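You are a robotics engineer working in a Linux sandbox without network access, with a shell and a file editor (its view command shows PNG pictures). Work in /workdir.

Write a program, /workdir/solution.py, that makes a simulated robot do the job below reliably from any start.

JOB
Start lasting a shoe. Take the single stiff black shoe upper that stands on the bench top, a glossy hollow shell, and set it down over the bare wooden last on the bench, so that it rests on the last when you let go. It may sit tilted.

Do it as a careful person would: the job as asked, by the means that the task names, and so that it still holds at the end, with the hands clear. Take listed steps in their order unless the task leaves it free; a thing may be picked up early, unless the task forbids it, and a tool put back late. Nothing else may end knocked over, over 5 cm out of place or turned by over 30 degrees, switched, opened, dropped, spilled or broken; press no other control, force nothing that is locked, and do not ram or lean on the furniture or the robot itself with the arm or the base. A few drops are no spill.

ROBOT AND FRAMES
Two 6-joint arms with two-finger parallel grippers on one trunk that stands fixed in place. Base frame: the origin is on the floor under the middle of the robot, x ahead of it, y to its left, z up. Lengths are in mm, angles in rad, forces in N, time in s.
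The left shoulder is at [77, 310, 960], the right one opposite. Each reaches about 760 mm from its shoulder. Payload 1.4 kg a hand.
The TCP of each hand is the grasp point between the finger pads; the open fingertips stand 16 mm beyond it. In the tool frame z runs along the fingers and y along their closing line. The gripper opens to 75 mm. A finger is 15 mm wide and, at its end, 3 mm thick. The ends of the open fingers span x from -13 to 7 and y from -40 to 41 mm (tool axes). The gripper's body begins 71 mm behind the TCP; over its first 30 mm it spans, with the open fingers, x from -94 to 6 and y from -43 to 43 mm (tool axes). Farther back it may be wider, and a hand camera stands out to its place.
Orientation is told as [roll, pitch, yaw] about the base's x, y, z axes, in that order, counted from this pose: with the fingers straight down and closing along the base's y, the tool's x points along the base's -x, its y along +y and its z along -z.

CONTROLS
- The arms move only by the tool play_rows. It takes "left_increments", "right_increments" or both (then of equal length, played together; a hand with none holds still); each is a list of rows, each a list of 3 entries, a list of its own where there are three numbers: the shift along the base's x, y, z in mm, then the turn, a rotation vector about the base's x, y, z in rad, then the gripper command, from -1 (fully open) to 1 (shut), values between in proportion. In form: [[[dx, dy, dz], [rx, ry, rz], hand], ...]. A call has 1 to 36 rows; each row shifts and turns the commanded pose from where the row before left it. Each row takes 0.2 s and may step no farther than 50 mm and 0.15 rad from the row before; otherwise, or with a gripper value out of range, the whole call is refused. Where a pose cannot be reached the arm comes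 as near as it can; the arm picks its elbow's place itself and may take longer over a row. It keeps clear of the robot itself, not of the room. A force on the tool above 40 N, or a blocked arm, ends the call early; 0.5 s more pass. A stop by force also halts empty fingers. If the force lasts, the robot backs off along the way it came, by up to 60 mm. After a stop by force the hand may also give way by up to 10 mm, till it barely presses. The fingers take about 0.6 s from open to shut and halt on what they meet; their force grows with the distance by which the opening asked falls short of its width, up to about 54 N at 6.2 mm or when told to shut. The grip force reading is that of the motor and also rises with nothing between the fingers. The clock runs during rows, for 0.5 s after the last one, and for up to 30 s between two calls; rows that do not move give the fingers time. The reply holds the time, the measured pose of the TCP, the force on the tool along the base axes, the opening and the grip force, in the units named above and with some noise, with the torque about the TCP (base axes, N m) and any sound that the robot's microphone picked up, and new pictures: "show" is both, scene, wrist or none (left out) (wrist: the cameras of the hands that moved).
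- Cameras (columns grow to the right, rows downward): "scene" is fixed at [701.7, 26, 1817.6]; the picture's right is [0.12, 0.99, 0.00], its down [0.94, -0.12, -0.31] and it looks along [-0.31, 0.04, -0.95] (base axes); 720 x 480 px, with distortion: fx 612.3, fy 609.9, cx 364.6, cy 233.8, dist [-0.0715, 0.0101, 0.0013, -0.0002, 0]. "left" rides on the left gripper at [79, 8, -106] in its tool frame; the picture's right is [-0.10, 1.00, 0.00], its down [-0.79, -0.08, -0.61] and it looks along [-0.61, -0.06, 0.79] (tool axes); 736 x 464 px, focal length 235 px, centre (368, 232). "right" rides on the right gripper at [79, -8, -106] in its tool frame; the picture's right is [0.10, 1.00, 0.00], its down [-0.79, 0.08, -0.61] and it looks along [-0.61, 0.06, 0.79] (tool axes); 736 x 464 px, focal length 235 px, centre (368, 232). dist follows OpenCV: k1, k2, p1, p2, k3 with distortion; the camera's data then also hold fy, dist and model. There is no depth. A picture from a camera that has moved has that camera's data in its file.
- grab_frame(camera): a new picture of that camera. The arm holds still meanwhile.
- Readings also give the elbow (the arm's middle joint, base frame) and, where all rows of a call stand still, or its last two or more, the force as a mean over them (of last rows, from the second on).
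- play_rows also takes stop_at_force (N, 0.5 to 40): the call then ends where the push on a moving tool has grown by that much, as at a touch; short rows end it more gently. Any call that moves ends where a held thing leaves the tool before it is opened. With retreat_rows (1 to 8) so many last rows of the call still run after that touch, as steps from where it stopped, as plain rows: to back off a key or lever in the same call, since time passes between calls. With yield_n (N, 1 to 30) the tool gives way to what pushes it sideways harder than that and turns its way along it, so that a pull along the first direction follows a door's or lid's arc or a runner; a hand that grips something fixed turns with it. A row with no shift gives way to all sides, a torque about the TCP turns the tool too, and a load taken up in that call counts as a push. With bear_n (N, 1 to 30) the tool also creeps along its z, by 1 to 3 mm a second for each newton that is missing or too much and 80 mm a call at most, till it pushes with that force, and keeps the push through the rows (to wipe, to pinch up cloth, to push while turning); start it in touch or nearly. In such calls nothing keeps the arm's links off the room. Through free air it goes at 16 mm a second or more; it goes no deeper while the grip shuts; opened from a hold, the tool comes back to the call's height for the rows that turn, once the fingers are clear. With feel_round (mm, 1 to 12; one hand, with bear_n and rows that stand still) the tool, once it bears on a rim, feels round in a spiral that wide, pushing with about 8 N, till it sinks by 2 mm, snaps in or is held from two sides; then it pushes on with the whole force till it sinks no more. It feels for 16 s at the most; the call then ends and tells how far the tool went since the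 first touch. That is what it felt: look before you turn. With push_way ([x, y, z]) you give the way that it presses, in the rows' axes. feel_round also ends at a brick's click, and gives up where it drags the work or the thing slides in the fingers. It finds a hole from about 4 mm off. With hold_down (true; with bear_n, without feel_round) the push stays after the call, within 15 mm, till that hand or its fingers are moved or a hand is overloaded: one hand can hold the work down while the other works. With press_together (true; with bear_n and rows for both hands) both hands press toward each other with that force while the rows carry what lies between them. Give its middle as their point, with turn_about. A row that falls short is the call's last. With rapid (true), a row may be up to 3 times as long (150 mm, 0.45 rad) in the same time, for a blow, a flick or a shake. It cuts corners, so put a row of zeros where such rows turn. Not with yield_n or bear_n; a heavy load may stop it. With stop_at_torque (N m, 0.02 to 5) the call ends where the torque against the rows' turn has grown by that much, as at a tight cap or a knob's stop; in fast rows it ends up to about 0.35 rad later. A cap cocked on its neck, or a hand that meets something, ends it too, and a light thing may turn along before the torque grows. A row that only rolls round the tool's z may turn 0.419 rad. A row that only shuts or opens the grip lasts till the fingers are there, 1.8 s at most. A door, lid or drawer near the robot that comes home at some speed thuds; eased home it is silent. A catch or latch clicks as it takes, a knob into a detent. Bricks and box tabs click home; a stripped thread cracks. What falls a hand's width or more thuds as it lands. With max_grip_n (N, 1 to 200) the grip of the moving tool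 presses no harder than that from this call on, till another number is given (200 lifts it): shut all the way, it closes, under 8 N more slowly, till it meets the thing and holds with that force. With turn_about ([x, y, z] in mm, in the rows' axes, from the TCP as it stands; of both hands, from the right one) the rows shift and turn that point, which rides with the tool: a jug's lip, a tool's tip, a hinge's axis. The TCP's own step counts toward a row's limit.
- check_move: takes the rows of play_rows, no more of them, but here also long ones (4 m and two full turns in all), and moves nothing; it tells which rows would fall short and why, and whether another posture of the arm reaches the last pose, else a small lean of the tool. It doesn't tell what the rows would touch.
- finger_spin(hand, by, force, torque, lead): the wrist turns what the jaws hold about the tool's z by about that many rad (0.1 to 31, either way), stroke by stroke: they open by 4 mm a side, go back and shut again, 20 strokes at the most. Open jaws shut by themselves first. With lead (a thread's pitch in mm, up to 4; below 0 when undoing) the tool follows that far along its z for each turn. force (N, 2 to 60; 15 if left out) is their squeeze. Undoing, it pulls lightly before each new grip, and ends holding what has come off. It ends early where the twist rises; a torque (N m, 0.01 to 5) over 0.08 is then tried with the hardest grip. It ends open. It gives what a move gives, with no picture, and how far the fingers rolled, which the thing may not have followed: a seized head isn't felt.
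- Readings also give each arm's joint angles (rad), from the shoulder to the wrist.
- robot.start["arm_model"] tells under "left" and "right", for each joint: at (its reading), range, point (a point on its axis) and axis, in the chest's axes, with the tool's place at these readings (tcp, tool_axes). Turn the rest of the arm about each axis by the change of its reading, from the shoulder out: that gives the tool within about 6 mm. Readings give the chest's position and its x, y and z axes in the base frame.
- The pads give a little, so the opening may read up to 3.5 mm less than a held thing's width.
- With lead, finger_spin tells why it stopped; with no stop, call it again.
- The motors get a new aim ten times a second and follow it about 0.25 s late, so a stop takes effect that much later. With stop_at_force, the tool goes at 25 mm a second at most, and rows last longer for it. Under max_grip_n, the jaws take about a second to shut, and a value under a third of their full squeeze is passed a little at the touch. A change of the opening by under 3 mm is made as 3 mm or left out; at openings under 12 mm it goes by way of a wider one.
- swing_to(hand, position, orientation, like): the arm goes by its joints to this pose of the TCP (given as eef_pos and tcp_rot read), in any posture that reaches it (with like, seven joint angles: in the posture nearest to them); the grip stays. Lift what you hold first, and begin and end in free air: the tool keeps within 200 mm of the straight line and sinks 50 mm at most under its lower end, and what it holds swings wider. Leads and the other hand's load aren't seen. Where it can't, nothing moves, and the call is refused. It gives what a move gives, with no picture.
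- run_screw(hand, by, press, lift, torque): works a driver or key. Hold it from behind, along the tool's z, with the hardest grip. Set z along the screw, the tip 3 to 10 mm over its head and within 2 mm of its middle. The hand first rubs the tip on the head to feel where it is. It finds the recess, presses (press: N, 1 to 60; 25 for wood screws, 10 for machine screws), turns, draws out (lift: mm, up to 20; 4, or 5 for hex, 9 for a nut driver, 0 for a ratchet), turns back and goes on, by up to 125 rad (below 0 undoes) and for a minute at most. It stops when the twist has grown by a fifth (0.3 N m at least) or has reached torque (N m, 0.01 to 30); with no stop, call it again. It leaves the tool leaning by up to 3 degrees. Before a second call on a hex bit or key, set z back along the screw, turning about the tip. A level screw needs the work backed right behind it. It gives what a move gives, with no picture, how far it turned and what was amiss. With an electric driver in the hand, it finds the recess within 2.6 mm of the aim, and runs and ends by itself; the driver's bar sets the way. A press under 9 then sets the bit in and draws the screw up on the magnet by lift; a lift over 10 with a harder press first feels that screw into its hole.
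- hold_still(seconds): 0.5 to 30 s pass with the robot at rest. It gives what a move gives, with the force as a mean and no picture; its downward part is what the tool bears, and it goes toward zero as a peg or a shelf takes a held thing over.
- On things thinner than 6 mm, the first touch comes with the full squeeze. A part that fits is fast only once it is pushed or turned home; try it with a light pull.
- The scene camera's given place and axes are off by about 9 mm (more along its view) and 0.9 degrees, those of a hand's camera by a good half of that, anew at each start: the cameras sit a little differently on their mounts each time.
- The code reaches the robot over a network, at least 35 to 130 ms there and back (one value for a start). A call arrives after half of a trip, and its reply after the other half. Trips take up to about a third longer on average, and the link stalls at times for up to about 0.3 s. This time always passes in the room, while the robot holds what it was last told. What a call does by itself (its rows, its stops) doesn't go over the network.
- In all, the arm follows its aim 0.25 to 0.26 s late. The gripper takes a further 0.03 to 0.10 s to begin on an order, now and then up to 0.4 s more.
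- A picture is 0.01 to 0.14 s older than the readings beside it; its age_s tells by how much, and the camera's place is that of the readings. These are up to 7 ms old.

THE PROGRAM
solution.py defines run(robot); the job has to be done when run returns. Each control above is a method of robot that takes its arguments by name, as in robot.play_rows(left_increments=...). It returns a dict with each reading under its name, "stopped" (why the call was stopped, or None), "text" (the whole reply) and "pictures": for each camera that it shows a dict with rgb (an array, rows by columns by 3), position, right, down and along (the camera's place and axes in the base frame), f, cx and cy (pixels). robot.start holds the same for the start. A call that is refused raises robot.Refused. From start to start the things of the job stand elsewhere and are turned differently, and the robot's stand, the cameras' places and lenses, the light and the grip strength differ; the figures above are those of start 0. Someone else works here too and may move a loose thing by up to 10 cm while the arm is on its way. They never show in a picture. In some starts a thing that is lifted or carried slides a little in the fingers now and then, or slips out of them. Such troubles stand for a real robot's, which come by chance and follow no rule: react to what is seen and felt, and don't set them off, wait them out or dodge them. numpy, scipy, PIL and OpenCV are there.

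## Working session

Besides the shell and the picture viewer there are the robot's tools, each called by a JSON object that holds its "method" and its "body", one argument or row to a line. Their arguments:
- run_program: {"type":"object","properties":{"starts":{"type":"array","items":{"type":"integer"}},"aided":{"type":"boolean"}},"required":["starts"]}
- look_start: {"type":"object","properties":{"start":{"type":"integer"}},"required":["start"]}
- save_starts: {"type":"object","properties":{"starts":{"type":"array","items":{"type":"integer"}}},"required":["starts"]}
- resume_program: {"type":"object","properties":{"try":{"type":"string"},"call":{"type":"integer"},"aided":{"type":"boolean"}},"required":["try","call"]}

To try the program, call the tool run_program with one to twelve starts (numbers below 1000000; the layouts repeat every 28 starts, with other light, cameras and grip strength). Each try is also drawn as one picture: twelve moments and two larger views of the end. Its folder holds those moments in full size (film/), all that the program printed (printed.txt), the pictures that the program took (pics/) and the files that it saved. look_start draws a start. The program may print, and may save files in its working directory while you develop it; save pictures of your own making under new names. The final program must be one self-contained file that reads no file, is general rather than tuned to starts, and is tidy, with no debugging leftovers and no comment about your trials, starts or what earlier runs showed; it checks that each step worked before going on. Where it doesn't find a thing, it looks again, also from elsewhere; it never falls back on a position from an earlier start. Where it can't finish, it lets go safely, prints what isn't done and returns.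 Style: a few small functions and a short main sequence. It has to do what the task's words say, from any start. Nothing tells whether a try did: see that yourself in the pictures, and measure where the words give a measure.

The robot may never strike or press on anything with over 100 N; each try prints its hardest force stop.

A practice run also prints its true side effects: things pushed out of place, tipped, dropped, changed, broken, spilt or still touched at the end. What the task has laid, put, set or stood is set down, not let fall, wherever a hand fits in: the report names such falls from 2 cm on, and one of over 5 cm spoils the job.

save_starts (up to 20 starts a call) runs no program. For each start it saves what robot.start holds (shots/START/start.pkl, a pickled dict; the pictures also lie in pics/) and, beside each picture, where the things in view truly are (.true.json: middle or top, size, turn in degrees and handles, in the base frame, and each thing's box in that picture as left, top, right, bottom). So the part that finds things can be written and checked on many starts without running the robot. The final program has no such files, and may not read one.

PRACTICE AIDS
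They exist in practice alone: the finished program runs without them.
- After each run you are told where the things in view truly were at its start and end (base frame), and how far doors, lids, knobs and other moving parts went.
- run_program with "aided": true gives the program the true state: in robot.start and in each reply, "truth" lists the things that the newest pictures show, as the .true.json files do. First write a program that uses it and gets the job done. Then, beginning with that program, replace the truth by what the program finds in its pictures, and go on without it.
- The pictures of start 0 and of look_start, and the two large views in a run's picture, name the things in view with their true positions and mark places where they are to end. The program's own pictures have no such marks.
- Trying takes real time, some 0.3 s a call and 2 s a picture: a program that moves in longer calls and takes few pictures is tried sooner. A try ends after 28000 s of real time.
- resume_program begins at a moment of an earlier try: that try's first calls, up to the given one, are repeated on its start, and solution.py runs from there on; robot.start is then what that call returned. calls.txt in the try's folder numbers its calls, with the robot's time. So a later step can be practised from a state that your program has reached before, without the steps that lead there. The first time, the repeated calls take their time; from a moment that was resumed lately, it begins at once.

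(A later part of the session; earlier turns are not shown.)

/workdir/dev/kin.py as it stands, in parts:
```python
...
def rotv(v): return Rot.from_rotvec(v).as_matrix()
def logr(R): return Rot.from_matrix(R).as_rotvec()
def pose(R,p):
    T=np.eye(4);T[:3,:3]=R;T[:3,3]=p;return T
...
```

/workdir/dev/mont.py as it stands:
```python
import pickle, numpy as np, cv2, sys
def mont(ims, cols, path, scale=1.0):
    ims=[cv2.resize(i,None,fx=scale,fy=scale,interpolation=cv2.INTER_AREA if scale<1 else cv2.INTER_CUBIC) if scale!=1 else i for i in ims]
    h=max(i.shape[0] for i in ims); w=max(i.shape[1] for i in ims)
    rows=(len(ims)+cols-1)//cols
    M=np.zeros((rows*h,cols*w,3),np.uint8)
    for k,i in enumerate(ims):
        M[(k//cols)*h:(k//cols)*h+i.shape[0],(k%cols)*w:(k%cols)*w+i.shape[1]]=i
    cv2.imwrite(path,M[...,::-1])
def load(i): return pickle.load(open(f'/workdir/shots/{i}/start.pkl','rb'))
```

View /workdir/dev/a.png

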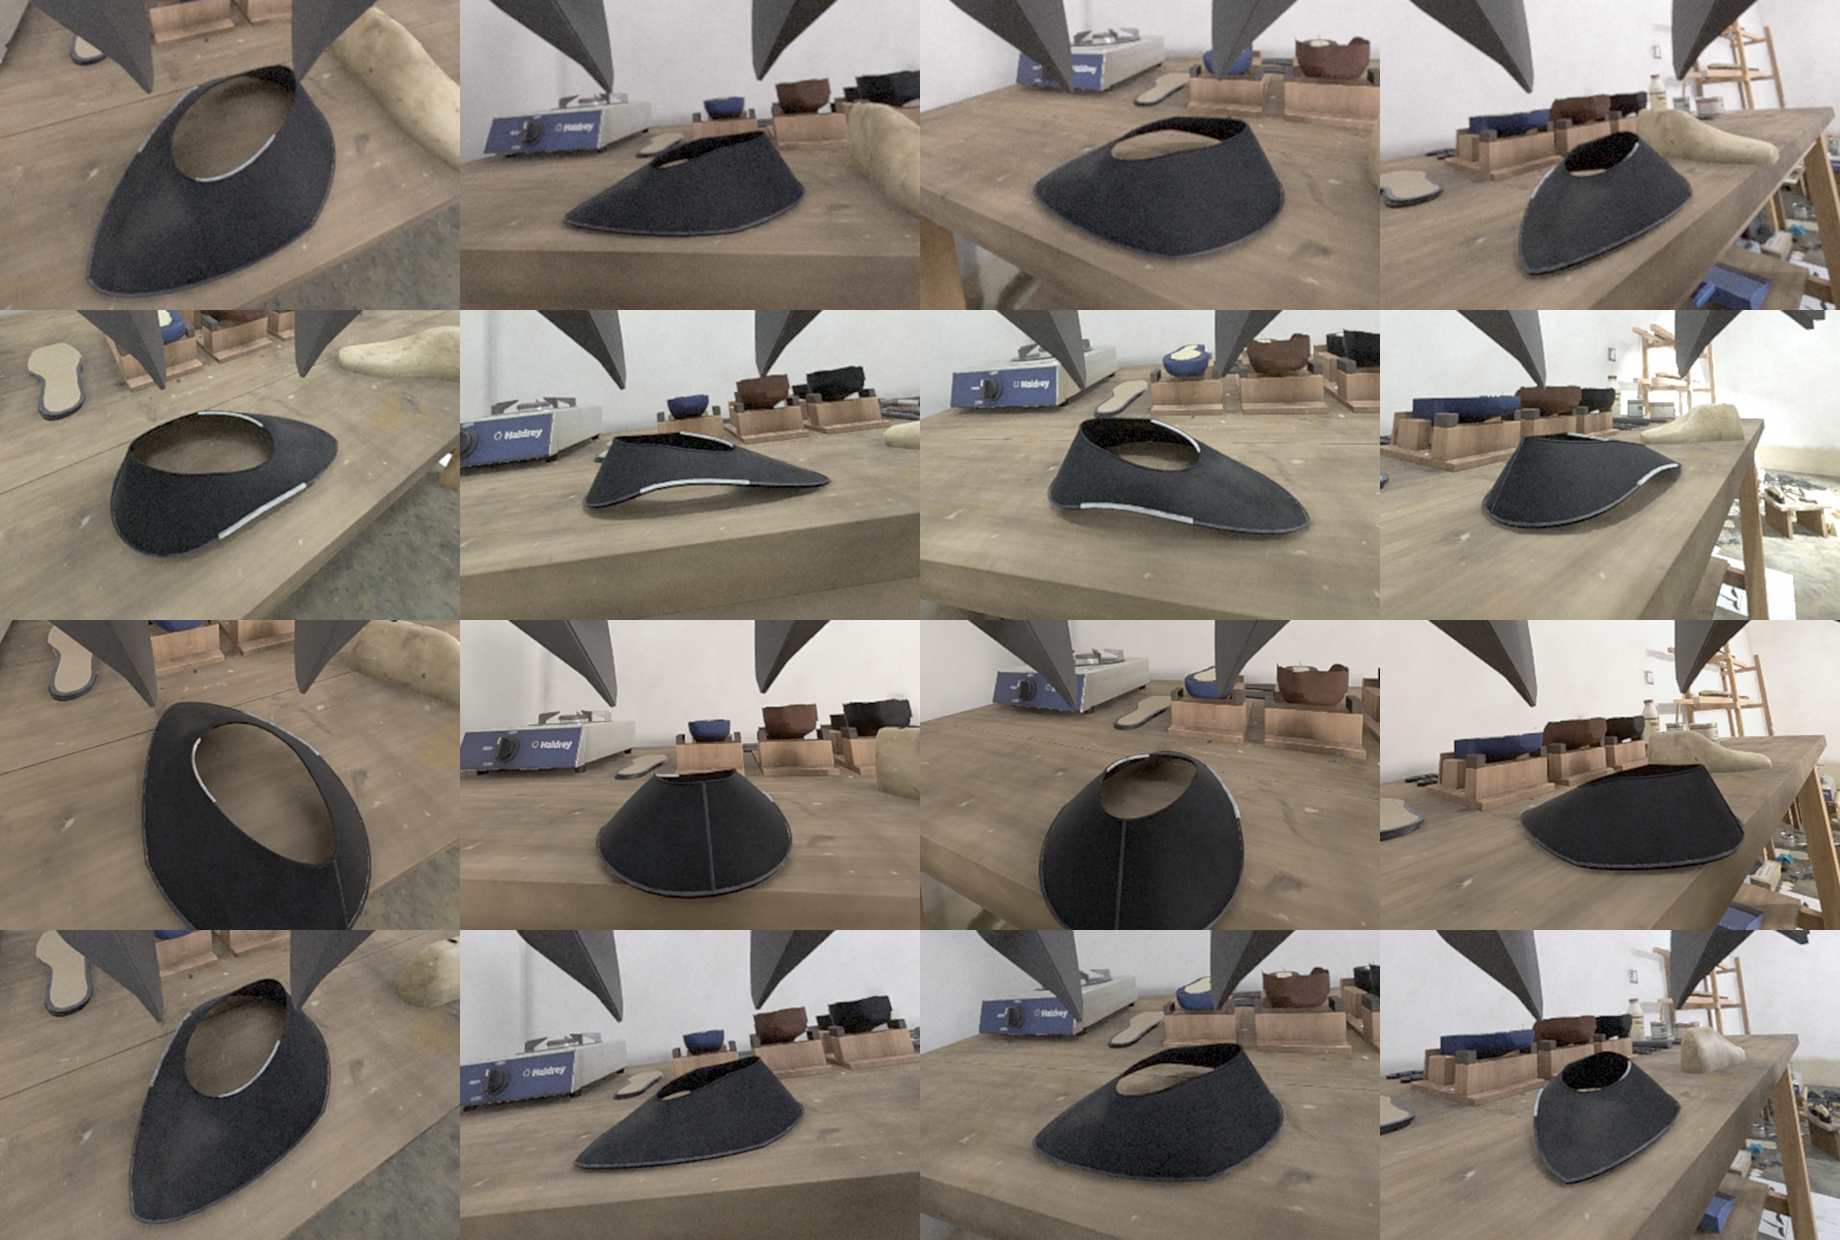

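```bash
cd /workdir/dev; cat > data.py <<'E'
import pickle, json, glob, numpy as np
from mont import *
UP='stiffened upper'; LA='right-foot square-toed flat last'
def views():
    out=[]
    for i in sorted(int(p.split('/')[-1]) for p in glob.glob('/workdir/shots/*')):
        d=load(i); th={t['name']:t for t in json.load(open(f'/workdir/shots/{i}/pics/000_scene.true.json'))['things']}
        out.append(dict(id=f's{i}',cam='scene',pic=d['pictures']['scene'],th=th,r=d,start=i))
    for run,s in [('002',0),('003',3),('003',9),('003',11),('003',15)]:
        th={t['name']:t for t in json.load(open(f'/workdir/shots/{s}/pics/000_scene.true.json'))['things']}
        for k,(h,r) in enumerate(pickle.load(open(f'/workdir/runs/{run}_start{s}/log.pkl','rb'))):
            out.append(dict(id=f'w{s}_{k}',cam=h,pic=r['pictures'][h],th=th,r=r,start=s))
    return out
E
python3 -c "
from data import *
V=views(); sel=[v for v in V if v['id'] in ('s7','s13','s19','w3_10','w9_9','w11_13')]
ims=[]
for v in sel:
    im=v['pic']['rgb']; f=cv2.GaussianBlur(im.astype(np.float32),(0,0),1.0); l=np.log(f+8)
    y=l[...,1]-0.62*l[...,0]-0.38*l[...,2]
    y=y-np.median(y)
    g=np.clip(128+y*1500,0,255).astype(np.uint8)
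    ims+=[im,np.dstack([g]*3)]
mont(ims,4,'a.png',0.62)
"
```

```text
(no output)
```

View /workdir/dev/a.png

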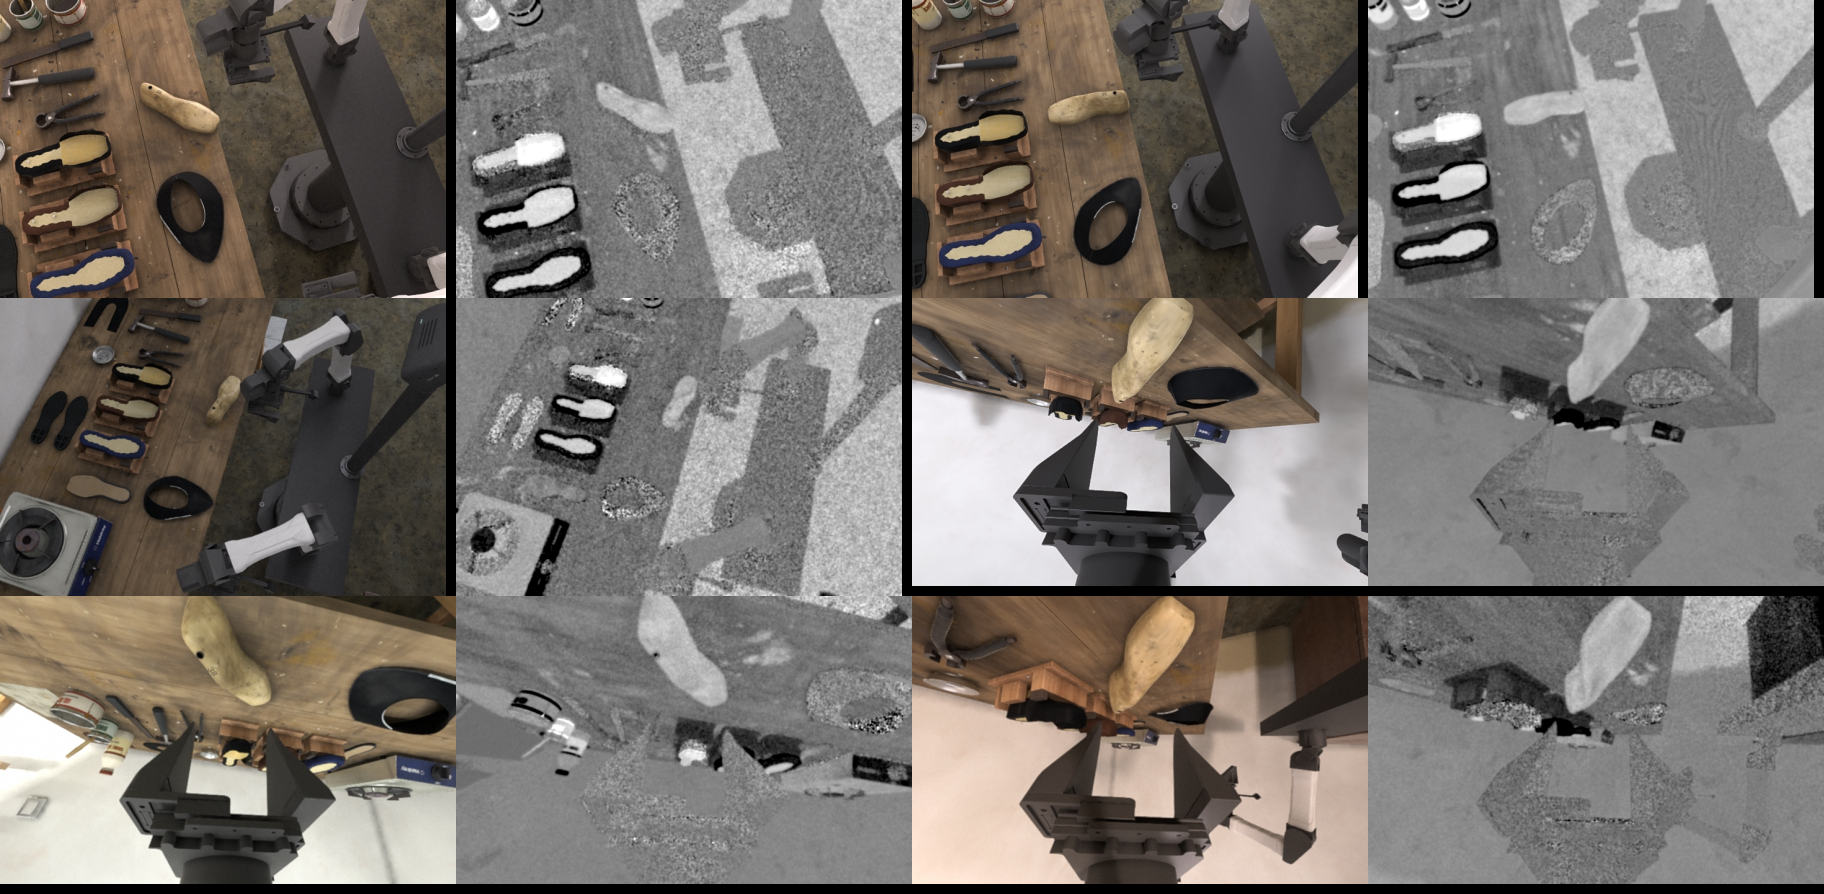

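```bash
cd /workdir/dev; cat > vis0.py <<'E'
import cv2, numpy as np
from kin import *
from scipy.ndimage import map_coordinates
def apply(T,X): return X@T[:3,:3].T+T[:3,3]
def flat(x,y,yaw,z=800.): return pose(rotv([0,0,yaw]),[x,y,z])
def nudge(T,d): return pose(rotv(d[3:])@T[:3,:3],T[:3,3]+d[:3])
def delta(T,T0): return np.r_[T[:3,3]-T0[:3,3],logr(T[:3,:3]@T0[:3,:3].T)]
class View:
    def __init__(s,pic):
        s.f=np.array([pic['f'],pic.get('fy',pic['f'])]); s.c=np.array([pic['cx'],pic['cy']])
        rgb=pic['rgb']
        if 'dist' in pic:
            rgb=cv2.undistort(rgb,np.array([[s.f[0],0,s.c[0]],[0,s.f[1],s.c[1]],[0,0,1]]),np.array(pic['dist'],float))
        s.rgb=rgb; s.shape=rgb.shape[:2]
        s.T0=pose(Rot.from_matrix(np.c_[pic['right'],pic['down'],pic['along']]).as_matrix(),pic['position']); s.T=s.T0.copy()
        s.hidden=np.zeros(s.shape,np.uint8)
        if 'dist' not in pic:
            cv2.fillPoly(s.hidden,[np.array([[120,330],[295,185],[315,190],[315,310],[420,310],[420,190],[440,185],[620,330],[520,463],[180,463]])],1)
        l=np.log(cv2.GaussianBlur(rgb.astype(np.float32),(0,0),0.8)+8)
        g=np.mgrid[420:610:10,-350:350:10,800:801].reshape(3,-1).T
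        u,z=s.project(g); u=np.round(u).astype(int)
        ok=(z>20)&(u>=0).all(1)&(u<s.shape[::-1]).all(1); u=u[ok]; u=u[s.hidden[u[:,1],u[:,0]]==0]
        b=l[u[:,1],u[:,0]]; b=b[b[:,0]>np.percentile(b[:,0],80)-0.5]
        s.l=l=l-np.median(b,0)
        s.dark=np.clip(1-np.exp(l[...,0]),0,1)
        y=l[...,1]-0.62*l[...,0]-0.38*l[...,2]
        s.y=y
        s.pale=np.clip(y/0.05,0,1)*np.clip((l[...,0]+0.9)/0.4,0,1)*np.clip((l[...,0]-l[...,2]+0.25)/0.15,0,1)
    def project(s,X):
        P=(X-s.T[:3,3])@s.T[:3,:3]
        return P[...,:2]/np.maximum(P[...,2:],5)*s.f+s.c,P[...,2]
def render(u,shape):
    m=np.zeros(shape,np.uint8); r=np.roll(u,-1,1)
    Q=np.round(np.clip(np.stack([u[:-1],r[:-1],r[1:],u[1:]],2),-3000,3000)*8).astype(np.int32).reshape(-1,4,2)
    for q in Q: cv2.fillConvexPoly(m,q,1,8,3)
    return m
def look(m,u,order=0): return map_coordinates(m,[u[...,1],u[...,0]],order=order,mode='nearest')
def outline(view,mesh,T):
    """index pairs of contour edges, their pixel middles and outward normals"""
    u,z=view.project(apply(T,mesh)); mask=render(u,view.shape)
    r=np.roll(u,-1,1); a=r[1:]-u[:-1]; b=u[1:]-r[:-1]
    sg=np.sign(a[...,0]*b[...,1]-a[...,1]*b[...,0])
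    idx=np.arange(u.shape[0]*u.shape[1]).reshape(u.shape[:2])
    p=np.pad(sg,((1,1),(0,0))); ring=p[:-1]!=p[1:]; rib=sg!=np.roll(sg,1,1)
    i=np.r_[idx[ring],idx[:-1][rib]]; j=np.r_[np.roll(idx,-1,1)[ring],idx[1:][rib]]
    u=u.reshape(-1,2); t=u[j]-u[i]; L=np.linalg.norm(t,axis=1); mid=(u[i]+u[j])/2
    n=t[:,::-1]*[1,-1]/np.maximum(L,1e-6)[:,None]
    side=look(mask,mid-2*n).astype(int)-look(mask,mid+2*n)
    ok=(side!=0)&(L>0.5)&(mid>3).all(1)&(mid<np.array(view.shape[::-1])-4).all(1)&(look(view.hidden,mid)==0)
    return i[ok],j[ok],mid[ok],(n*side[:,None])[ok],L[ok],mask
def seek(cue,mid,n,reach):
    k=max(2,int(reach/5)); s=np.arange(-reach-k,reach+k+1)
    P=mid[:,None]+s[:,None]*n[:,None]; t=(n[:,::-1]*[1,-1])[:,None]
    prof=sum(look(cue,P+a*t,1) for a in (-1.5,0,1.5))/3
    C=np.cumsum(np.pad(prof,((0,0),(1,0))),1); c=np.arange(k,len(s)-k)
    step=((C[:,c]-C[:,c-k])-(C[:,c+k+1]-C[:,c+1]))/k
    b=np.clip(np.argmax(step*np.exp(-0.7*(s[c]/reach)**2),1),1,len(c)-2); r=np.arange(len(b))
    lo,m,hi=step[r,b-1],step[r,b],step[r,b+1]
    return s[c][b]+np.clip((hi-lo)/2/np.maximum(2*m-lo-hi,1e-3),-.5,.5),np.maximum(m,0)
def grad(view,X,n):
    P=(X-view.T[:3,3])@view.T[:3,:3]; nf=n*view.f/P[:,2:]
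    return np.c_[nf,-(nf*P[:,:2]).sum(1)/P[:,2]]@view.T[:3,:3].T
def shift_search(view,mesh,T,cue,R=60):
    u,_=view.project(apply(T,mesh)); m=render(u,view.shape).astype(np.float32)
    m[view.hidden>0]=0
    band=cv2.dilate(m,np.ones((15,15)))-m
    t=m/m.sum()-band/band.sum()
    c=np.where(view.hidden>0,0.3,cue).astype(np.float32)
    S=cv2.matchTemplate(cv2.copyMakeBorder(c,R,R,R,R,cv2.BORDER_REPLICATE),t,cv2.TM_CCORR)
    _,v,_,loc=cv2.minMaxLoc(S); d=np.array(loc)-R
    c0=u.reshape(-1,2).mean(0)
    a=np.r_[(c0-view.c)/view.f,1]; b=np.r_[(c0+d-view.c)/view.f,1]; a/=np.linalg.norm(a); b/=np.linalg.norm(b)
    view.T=view.T@pose(rotv(np.cross(b,a)),np.zeros(3))
E
cat > fitshape.py <<'E'
import sys
from vis0 import *
from data import *
from scipy.interpolate import CubicSpline
which=sys.argv[1]
def periodic(n,m):
    I=np.eye(n); return CubicSpline(np.arange(n+1),np.r_[I,I[:1]],bc_type='periodic')(np.arange(m)*n/m)
def along(n,m): return CubicSpline(np.arange(n),np.eye(n),bc_type='natural')(np.linspace(0,n-1,m))
if which=='up':
    name=UP
    lo=np.array([(122,0,3),(108,22,3),(80,42,3),(45,60,3),(5,75,3),(-35,80,3),(-75,68,3),(-108,40,3),(-122,0,3)],float)
    hi=np.array([(32,0,37),(29,11,38),(21,22,40),(6,31,43),(-14,36,47),(-38,35,51),(-64,28,54),(-86,15,57),(-97,0,58)],float)
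    mir=lambda a: np.r_[a,a[-2:0:-1]*[1,-1,1]]
    lo,hi=mir(lo),mir(hi); lo[10:14,2]=[6,16,20,12]
    C0=np.stack([lo,(lo+hi)/2,hi]); B=np.kron(along(3,5),periodic(16,64)); shp=(5,64,3)
else:
    name=LA
    st=[(-117,-1,1,8,60),(-112,-15,15,2,74),(-95,-27,27,0,78),(-60,-29,29,0,78),(-25,-30,27,2,72),(10,-36,32,2,54),(45,-41,40,0,38),(80,-36,38,1,29),(110,-24,27,4,24),(117,-18,20,7,19),(117.5,-1,1,12,13)]
    C0=[]
    for x,a,b,z0,z1 in st:
        m=(a+b)/2;w=(b-a)/2;h=z1-z0
        C0.append([(x,m+w*p,z0+h*q) for p,q in [(0,0),(0.8,0.03),(1,0.25),(0.8,0.6),(0.45,0.92),(0,1),(-0.45,0.92),(-0.8,0.6),(-1,0.25),(-0.8,0.03)]])
    C0=np.array(C0,float); B=np.kron(along(11,31),periodic(10,30)); shp=(31,30,3)
C=C0.copy()
V=[v for v in views() if v['cam']=='scene' or v['cam']==('left' if which=='up' else 'right')]
for v in V:
    v['v']=View(v['pic']); t=v['th'][name]; v['T']=flat(*t['centre'][:2],np.radians(t['yaw']))
    v['cue']=v['v'].dark if which=='up' else v['v'].pale
    shift_search(v['v'],(B@C.reshape(-1,3)).reshape(shp),v['T'],v['cue'],20 if v['cam']=='scene' else 45)
nr,nc=C.shape[:2]; N=nr*nc
D2c=np.kron(np.eye(nr),np.roll(np.eye(nc),1,1)-2*np.eye(nc)+np.roll(np.eye(nc),-1,1))
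D2r=np.kron(np.diff(np.eye(nr),2,axis=0),np.eye(nc))
Hs=np.kron(np.eye(N)/8**2+D2c.T@D2c/4**2+D2r.T@D2r/(2 if which=='up' else 4)**2,np.eye(3))
for it,reach in enumerate([20,20,14,14,10,10,8,8,6,6,5,5,4,4,4,4,3,3,3,3]):
    mesh=(B@C.reshape(-1,3)).reshape(shp); M=mesh.reshape(-1,3)
    H=Hs.copy()*(1e4 if it<3 else 1); g=-H@(C-C0).ravel(); back=[]; allr=[]
    size=np.array([[-122.5,-81,0],[122.5,81,58]] if which=='up' else [[-117,-40.5,0],[117,40.5,78]])
    if it>=3:
      for ax in range(3):
        for e,fn in ((0,np.argmin),(1,np.argmax)):
            k=fn(M[:,ax]); J=np.zeros((N,3)); J[:,ax]=B[k]; J=J.ravel(); H+=np.outer(J,J)*4; g+=J*4*(size[e,ax]-M[k,ax])
    for v in V:
        w=v['v']; sc=v['cam']=='scene'
        i,j,mid,n,L,_=outline(w,mesh,v['T']); d,st=seek(v['cue'],mid,n,max(3,reach//2) if sc else reach)
        X=apply(v['T'],(M[i]+M[j])/2); G=grad(w,X,n)
        wt=np.minimum(st/0.3,1)**2*np.minimum(L/8,1)/(1+(d/(0.3*reach))**2)/1.0**2
        Jc=-np.c_[G,np.cross(X-w.T[:3,3],G)]
        Js=(((B[i]+B[j])/2)[:,:,None]*(G@v['T'][:3,:3])[:,None]).reshape(len(i),-1)
        P=np.diag(1/np.array([7]*3+[0.012]*3 if sc else [10]*3+[0.05]*3)**2)
        Hcc=Jc.T@(Jc*wt[:,None])+P; gc=Jc.T@(wt*d)-P@delta(w.T,w.T0); Hcs=Jc.T@(Js*wt[:,None])
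        Ki=np.linalg.inv(Hcc); H+=Js.T@(Js*wt[:,None])-Hcs.T@Ki@Hcs; g+=Js.T@(wt*d)-Hcs.T@Ki@gc
        back.append((Ki,gc,Hcs)); v['res']=np.median(np.abs(d)); allr.append(v['res'])
    ds=np.linalg.solve(H,g); C=C+ds.reshape(C.shape)
    for v,(Ki,gc,Hcs) in zip(V,back): v['v'].T=nudge(v['v'].T,Ki@(gc-Hcs@ds))
    print(it,np.median(allr).round(2),np.max(allr).round(2),np.abs(ds).max().round(1))
np.save(which+'_C.npy',C); mesh=(B@C.reshape(-1,3)).reshape(shp); np.save(which+'_mesh.npy',mesh)
print(mesh.reshape(-1,3).min(0),mesh.reshape(-1,3).max(0))
E=np.array([delta(v['v'].T,v['v'].T0) for v in V]); E[:,3:]*=57.3; S=np.array([v['start'] for v in V]); sc=np.array([v['cam']=='scene' for v in V])
print('scene',E[sc].mean(0).round(1),E[sc].std(0).round(1))
for s in set(S[~sc]): print(s,E[~sc&(S==s)].mean(0).round(1),E[~sc&(S==s)].std(0).round(1))
ims=[]
for v in V[::4]:
    w=v['v']; im=cv2.resize(w.rgb,None,fx=2,fy=2); i,j,mid,n,L,_=outline(w,mesh,v['T'])
    for p in mid: cv2.circle(im,tuple(np.round(p*2+.5).astype(int)),1,(0,255,0),-1)
    c=mid.mean(0)*2; ims.append(cv2.getRectSubPix(im,(440,400),tuple(c)))
mont(ims,4,'a.png')
pickle.dump({v['id']:v['v'].T for v in V},open(which+'_cams.pkl','wb'))
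E
time python3 fitshape.py up
```

```text
0 2.44 12.14 0.5
1 1.62 7.28 0.1
2 1.44 3.49 0.1
3 1.38 2.9 11.1
4 0.55 1.6 6.6
5 0.36 1.13 2.5
6 0.33 1.01 1.1
7 0.31 0.95 0.6
8 0.3 0.98 0.5
9 0.29 0.98 0.4
10 0.3 0.97 0.4
11 0.28 1.06 0.2
12 0.28 0.97 0.2
13 0.27 1.05 0.2
14 0.26 1.05 0.2
15 0.26 1.03 0.1
16 0.26 1.02 0.4
17 0.25 1.03 0.1
18 0.24 0.98 0.1
19 0.24 1.0 0.1
[-123.60251637  -81.76467056    0.42926386] [123.14511812  82.42275298  58.07552988]
scene [-1.3  1.3 -4.3  0.3  0.2 -0.1] [2.4 3.  5.9 0.4 0.4 0.3]
0 [-10.3   6.6  -5.3  -1.2  -0.8  -1.2] [0.2 1.8 3.  0.7 0.7 0.8]
3 [-0.1 -1.7 -0.8 -0.9 -0.9 -0.3] [4.1 2.5 2.5 0.3 0.5 0.9]
9 [-1.6  1.4 -7.9  0.6  2.3  1. ] [8.9 6.2 9.  2.2 1.4 0.3]
11 [ 1.2 -3.2  0.5 -1.8 -0.3  1.7] [2.8 2.3 6.3 0.9 0.6 0.7]
15 [-4.1  4.9  1.8  0.9  0.2 -0.6] [3.3 3.1 5.5 1.4 1.1 0.3]
real	0m5.189s
user	0m6.029s
sys	0m1.146s
```

View /workdir/dev/a.png

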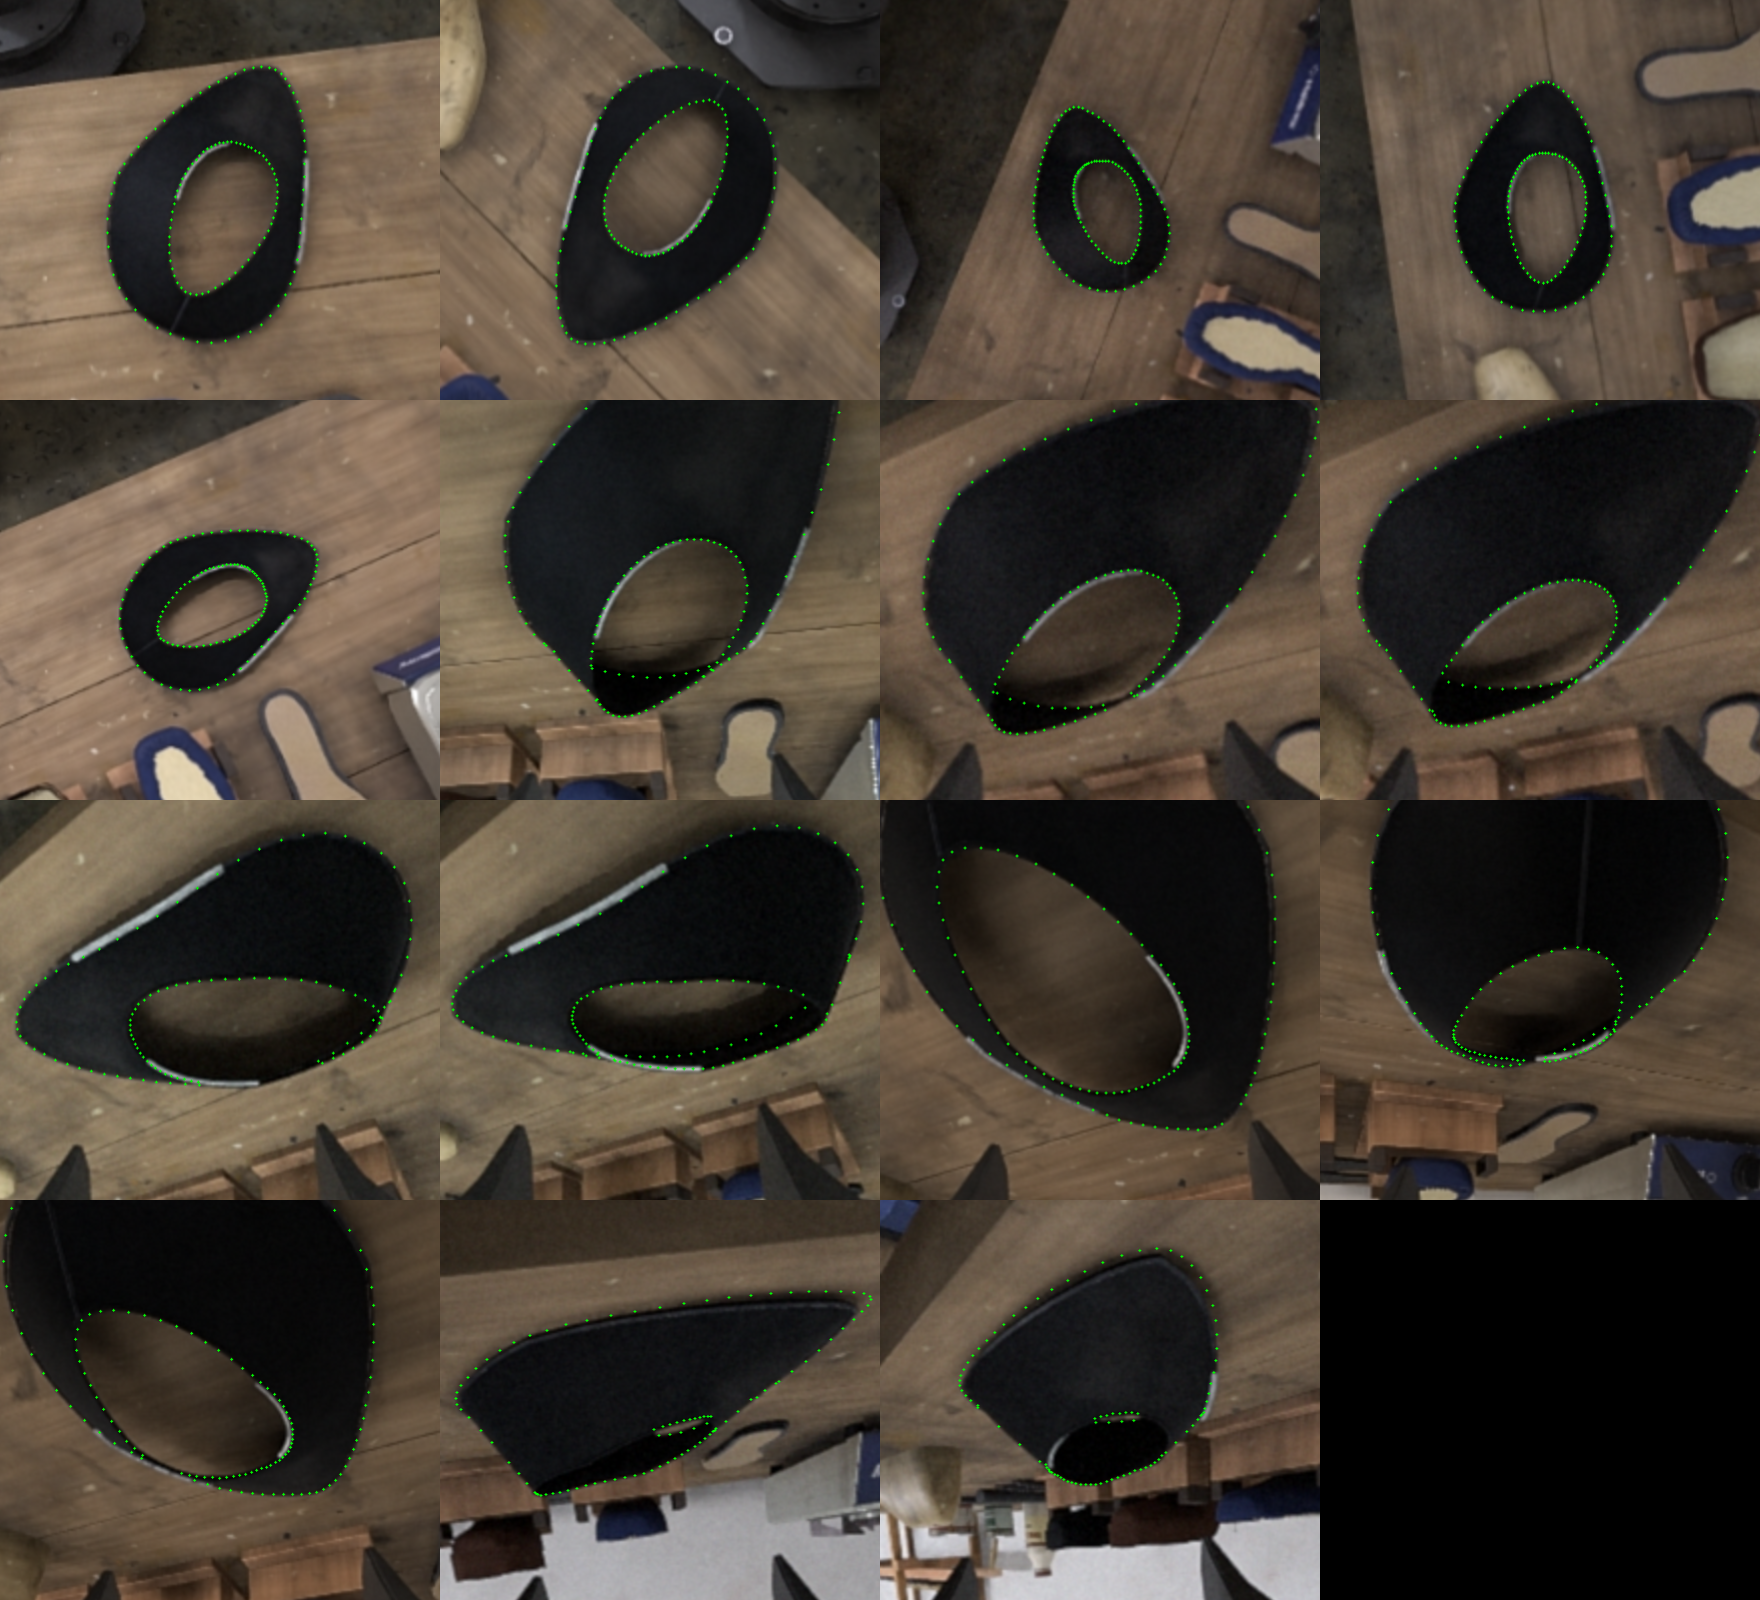

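```bash
cd /workdir/dev; sed -i 's|        s.dark=np.clip(1-np.exp(l\[...,0\]),0,1)|        s.dark=np.clip(1.15-1.15*np.exp(l[...,0]),0,1)*np.clip(0.25+(l[...,2]-l[...,0])/0.55,0,1)|' vis0.py; python3 fitshape.py up | tail -9; cp a.png b.png; python3 fitshape.py la | tail -9; python3 -c "
import numpy as np, cv2
np.set_printoptions(linewidth=200,suppress=True)
C=np.load('up_C.npy'); print(np.concatenate(list(C),1).round(0))
a=cv2.imread('a.png');b=cv2.imread('b.png'); cv2.imwrite('a.png',cv2.resize(np.r_[b[800:],a[400:1600]],None,fx=.75,fy=.75,interpolation=cv2.INTER_AREA))
"
```

```text
18 0.3 0.5 0.1
19 0.3 0.5 0.1
[-122.49183126  -80.8717552     0.54486406] [122.12945819  81.44583377  57.55488885]
scene [-1.8  0.9 -0.9  0.3  0.2 -0. ] [3.  3.3 6.9 0.4 0.4 0.3]
0 [-11.8   7.4  -5.   -1.4  -1.2  -1.4] [0.6 0.7 0.4 0.4 1.  0.3]
3 [-3.2 -3.5  2.6 -1.1 -0.4  0.5] [4.  2.3 1.8 0.4 0.4 0.5]
9 [ 0.2  9.2 -8.3  0.9  1.8 -0.7] [4.1 5.9 3.8 1.5 0.8 1.3]
11 [ 0.4 -3.6 -1.5 -2.2 -0.6  2.1] [3.9 1.4 3.3 0.3 0.5 0.6]
15 [-6.4  4.8  3.7  0.6  0.2 -0.3] [2.  3.8 3.5 1.1 0.7 0.4]
18 0.31 2.0 3.1
19 0.32 2.0 3.1
[-117.6616726   -40.86046813   -3.10979026] [118.77839663  40.95693103  79.02299219]
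scene [-0.4  0.3 -2.7  0.3  0.1 -0.3] [1.9 2.6 5.  0.4 0.4 0.3]
0 [ 9.2  2.  -5.1 -0.2 -0.1  0.6] [3.5 2.3 2.2 1.4 0.1 0.6]
3 [-7.1  5.1  5.4  0.1 -2.6  0.1] [2.8 4.7 3.  0.2 1.  0.3]
9 [-8.2 -8.9  6.2 -3.4 -2.2  2. ] [6.2 5.6 4.7 1.1 0.4 0.9]
11 [-0.7 -4.1 -0.5 -1.3  1.6  1.5] [1.  2.8 3.  1.5 0.5 0.5]
15 [ 5.   0.7 -7.1 -2.1  0.5  1.1] [2.9 5.7 4.7 1.6 0.8 0.9]
[[ 122.   -5.    1.   80.   -3.   18.   39.   -3.   35.]
 [ 108.   20.    2.   71.   15.   19.   34.   10.   37.]
 [  81.   41.    2.   52.   31.   21.   24.   20.   40.]
 [  46.   61.    2.   27.   44.   22.    7.   28.   43.]
 [   7.   76.    2.   -3.   54.   25.  -13.   31.   48.]
 [ -30.   81.    2.  -33.   56.   27.  -36.   30.   52.]
 [ -73.   68.    5.  -68.   46.   29.  -62.   23.   53.]
 [-109.   40.    5.  -96.   25.   30.  -84.   11.   56.]
 [-122.   -3.    4. -109.   -4.   31.  -95.   -6.   58.]
 [-113.  -46.    6.  -99.  -34.   31.  -86.  -22.   56.]
 [ -82.  -74.   10.  -73.  -55.   31.  -64.  -37.   52.]
 [ -44.  -81.   19.  -40.  -63.   35.  -36.  -46.   51.]
 [  -5.  -72.   27.   -7.  -60.   37.   -8.  -48.   46.]
 [  40.  -60.   20.   27.  -51.   31.   15.  -43.   41.]
 [  79.  -46.   10.   55.  -38.   23.   31.  -31.   37.]
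 [ 108.  -26.    3.   73.  -21.   19.   39.  -17.   35.]]
```

View /workdir/dev/a.png

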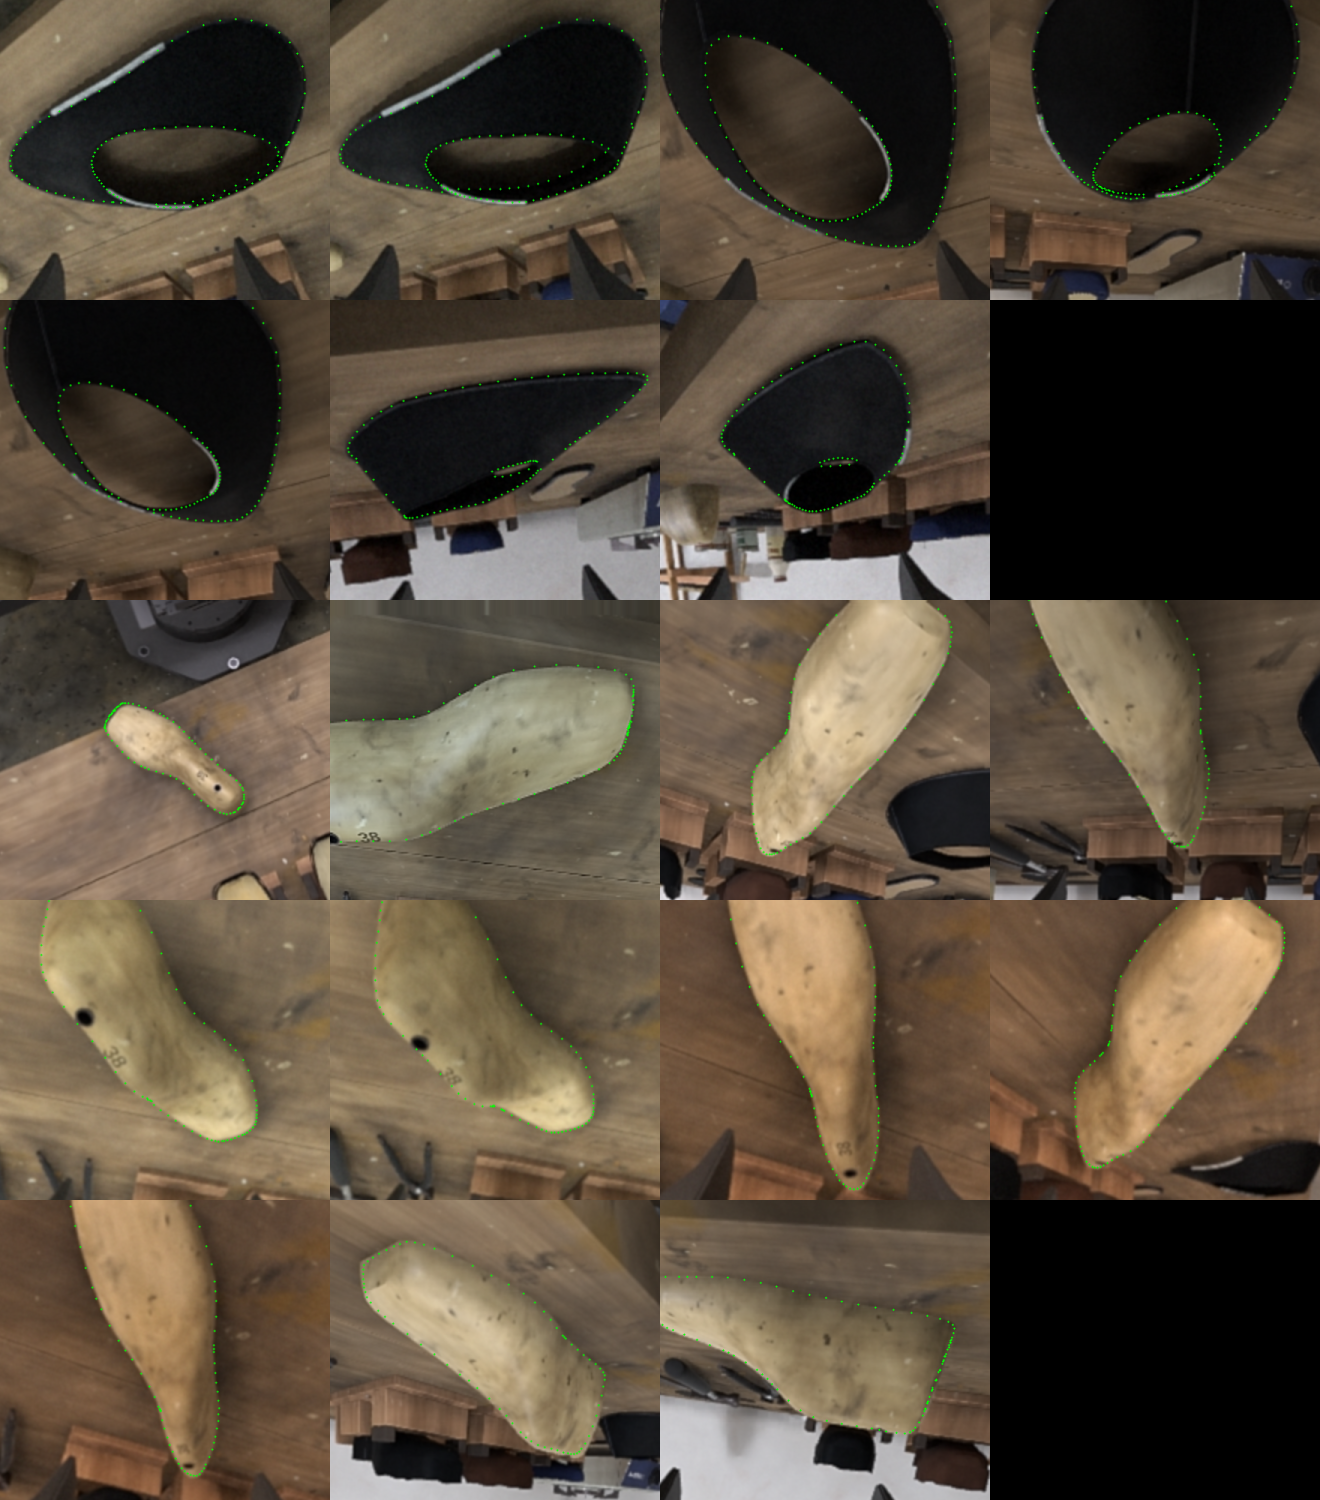

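{"method": "look_start", "body": {
  "start": 13
}}

```text
time_s: 0.0
left_eef_pos: [274.1, 445.4, 1020.9]
left_tcp_rot: [0.005, -0.003, 0.003]
left_force: [0.3, 0.8, -0.3]
left_ft_torque: [0.02, 0.0, 0.03]
left_grip_width: 74.9
left_grasp_force: 0.1
left_joint angles: [-0.511, 0.099, 0.0, 1.559, 1.478, 1.574, -0.51]
left_elbow: [99.9, 322.9, 1223.0]
right_eef_pos: [286.8, -168.2, 1022.3]
right_tcp_rot: [0.005, 0.004, 0.0]
right_force: [0.1, -0.3, -0.2]
right_ft_torque: [0.05, 0.0, -0.01]
right_grip_width: 74.9
right_grasp_force: 0.1
right_joint angles: [0.449, 0.124, 0.0, 1.527, 1.492, 1.564, 0.449]
right_elbow: [107.2, -277.1, 1222.1]
chest position: [0.1, 0.0, 960.1]
chest axes: [[1.0, -0.0002, 0.0], [0.0002, 1.0, 0.0], [0.0, 0.0, 1.0]]
pictures: runs/004_start13/pics/000_scene.png, runs/004_start13/pics/000_right.png, runs/004_start13/pics/000_left.png
```

{"method": "look_start", "body": {
  "start": 15
}}

```text
time_s: 0.0
left_eef_pos: [270.9, 449.4, 1020.8]
left_tcp_rot: [0.011, 0.002, 0.002]
left_force: [-0.1, 0.1, -0.2]
left_ft_torque: [0.01, -0.02, 0.05]
left_grip_width: 75.0
left_grasp_force: 0.0
left_joint angles: [-0.525, 0.094, 0.0, 1.564, 1.478, 1.581, -0.524]
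left_elbow: [98.9, 323.2, 1223.0]
right_eef_pos: [252.9, -100.7, 1022.4]
right_tcp_rot: [0.009, 0.002, 0.0]
right_force: [-0.4, 0.1, 0.7]
right_ft_torque: [-0.01, 0.0, -0.02]
right_grip_width: 75.0
right_grasp_force: 0.0
right_joint angles: [0.696, 0.152, 0.0, 1.492, 1.492, 1.564, 0.696]
right_elbow: [106.2, -261.9, 1221.1]
chest position: [0.1, -0.1, 960.1]
chest axes: [[1.0, 0.0, 0.0], [0.0, 1.0, 0.0], [0.0, 0.0, 1.0]]
pictures: runs/005_start15/pics/000_scene.png, runs/005_start15/pics/000_right.png, runs/005_start15/pics/000_left.png
```

```bash
cd /workdir/dev; python3 -c "
import cv2,numpy as np
a=cv2.imread('../runs/004_start13/pics/000_scene.png')[140:220,200:620]; b=cv2.imread('../runs/005_start15/pics/000_scene.png')[140:250,200:620]
top=cv2.resize(np.r_[a,b],None,fx=2.5,fy=2.5,interpolation=cv2.INTER_CUBIC)
U=np.load('up_mesh.npy');L=np.load('la_mesh.npy')
im=np.full((620,1050,3),255,np.uint8)
for M,c in ((L,(0,120,200)),(U,(0,0,0))):
  for (i,j,ox,oy) in ((0,2,400,260),(0,1,400,450),(1,2,900,260)):
    P=np.stack([M[...,i]*(3 if j==2 else 2)+ox,oy-M[...,j]*(3 if j==2 else 2)],-1).astype(np.int32)
    cv2.polylines(im,list(P[::2]),True,c); cv2.polylines(im,list(np.ascontiguousarray(P.transpose(1,0,2)[::3])),False,c)
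cv2.imwrite('a.png',np.r_[top,im])
"
```

```text
(no output)
```

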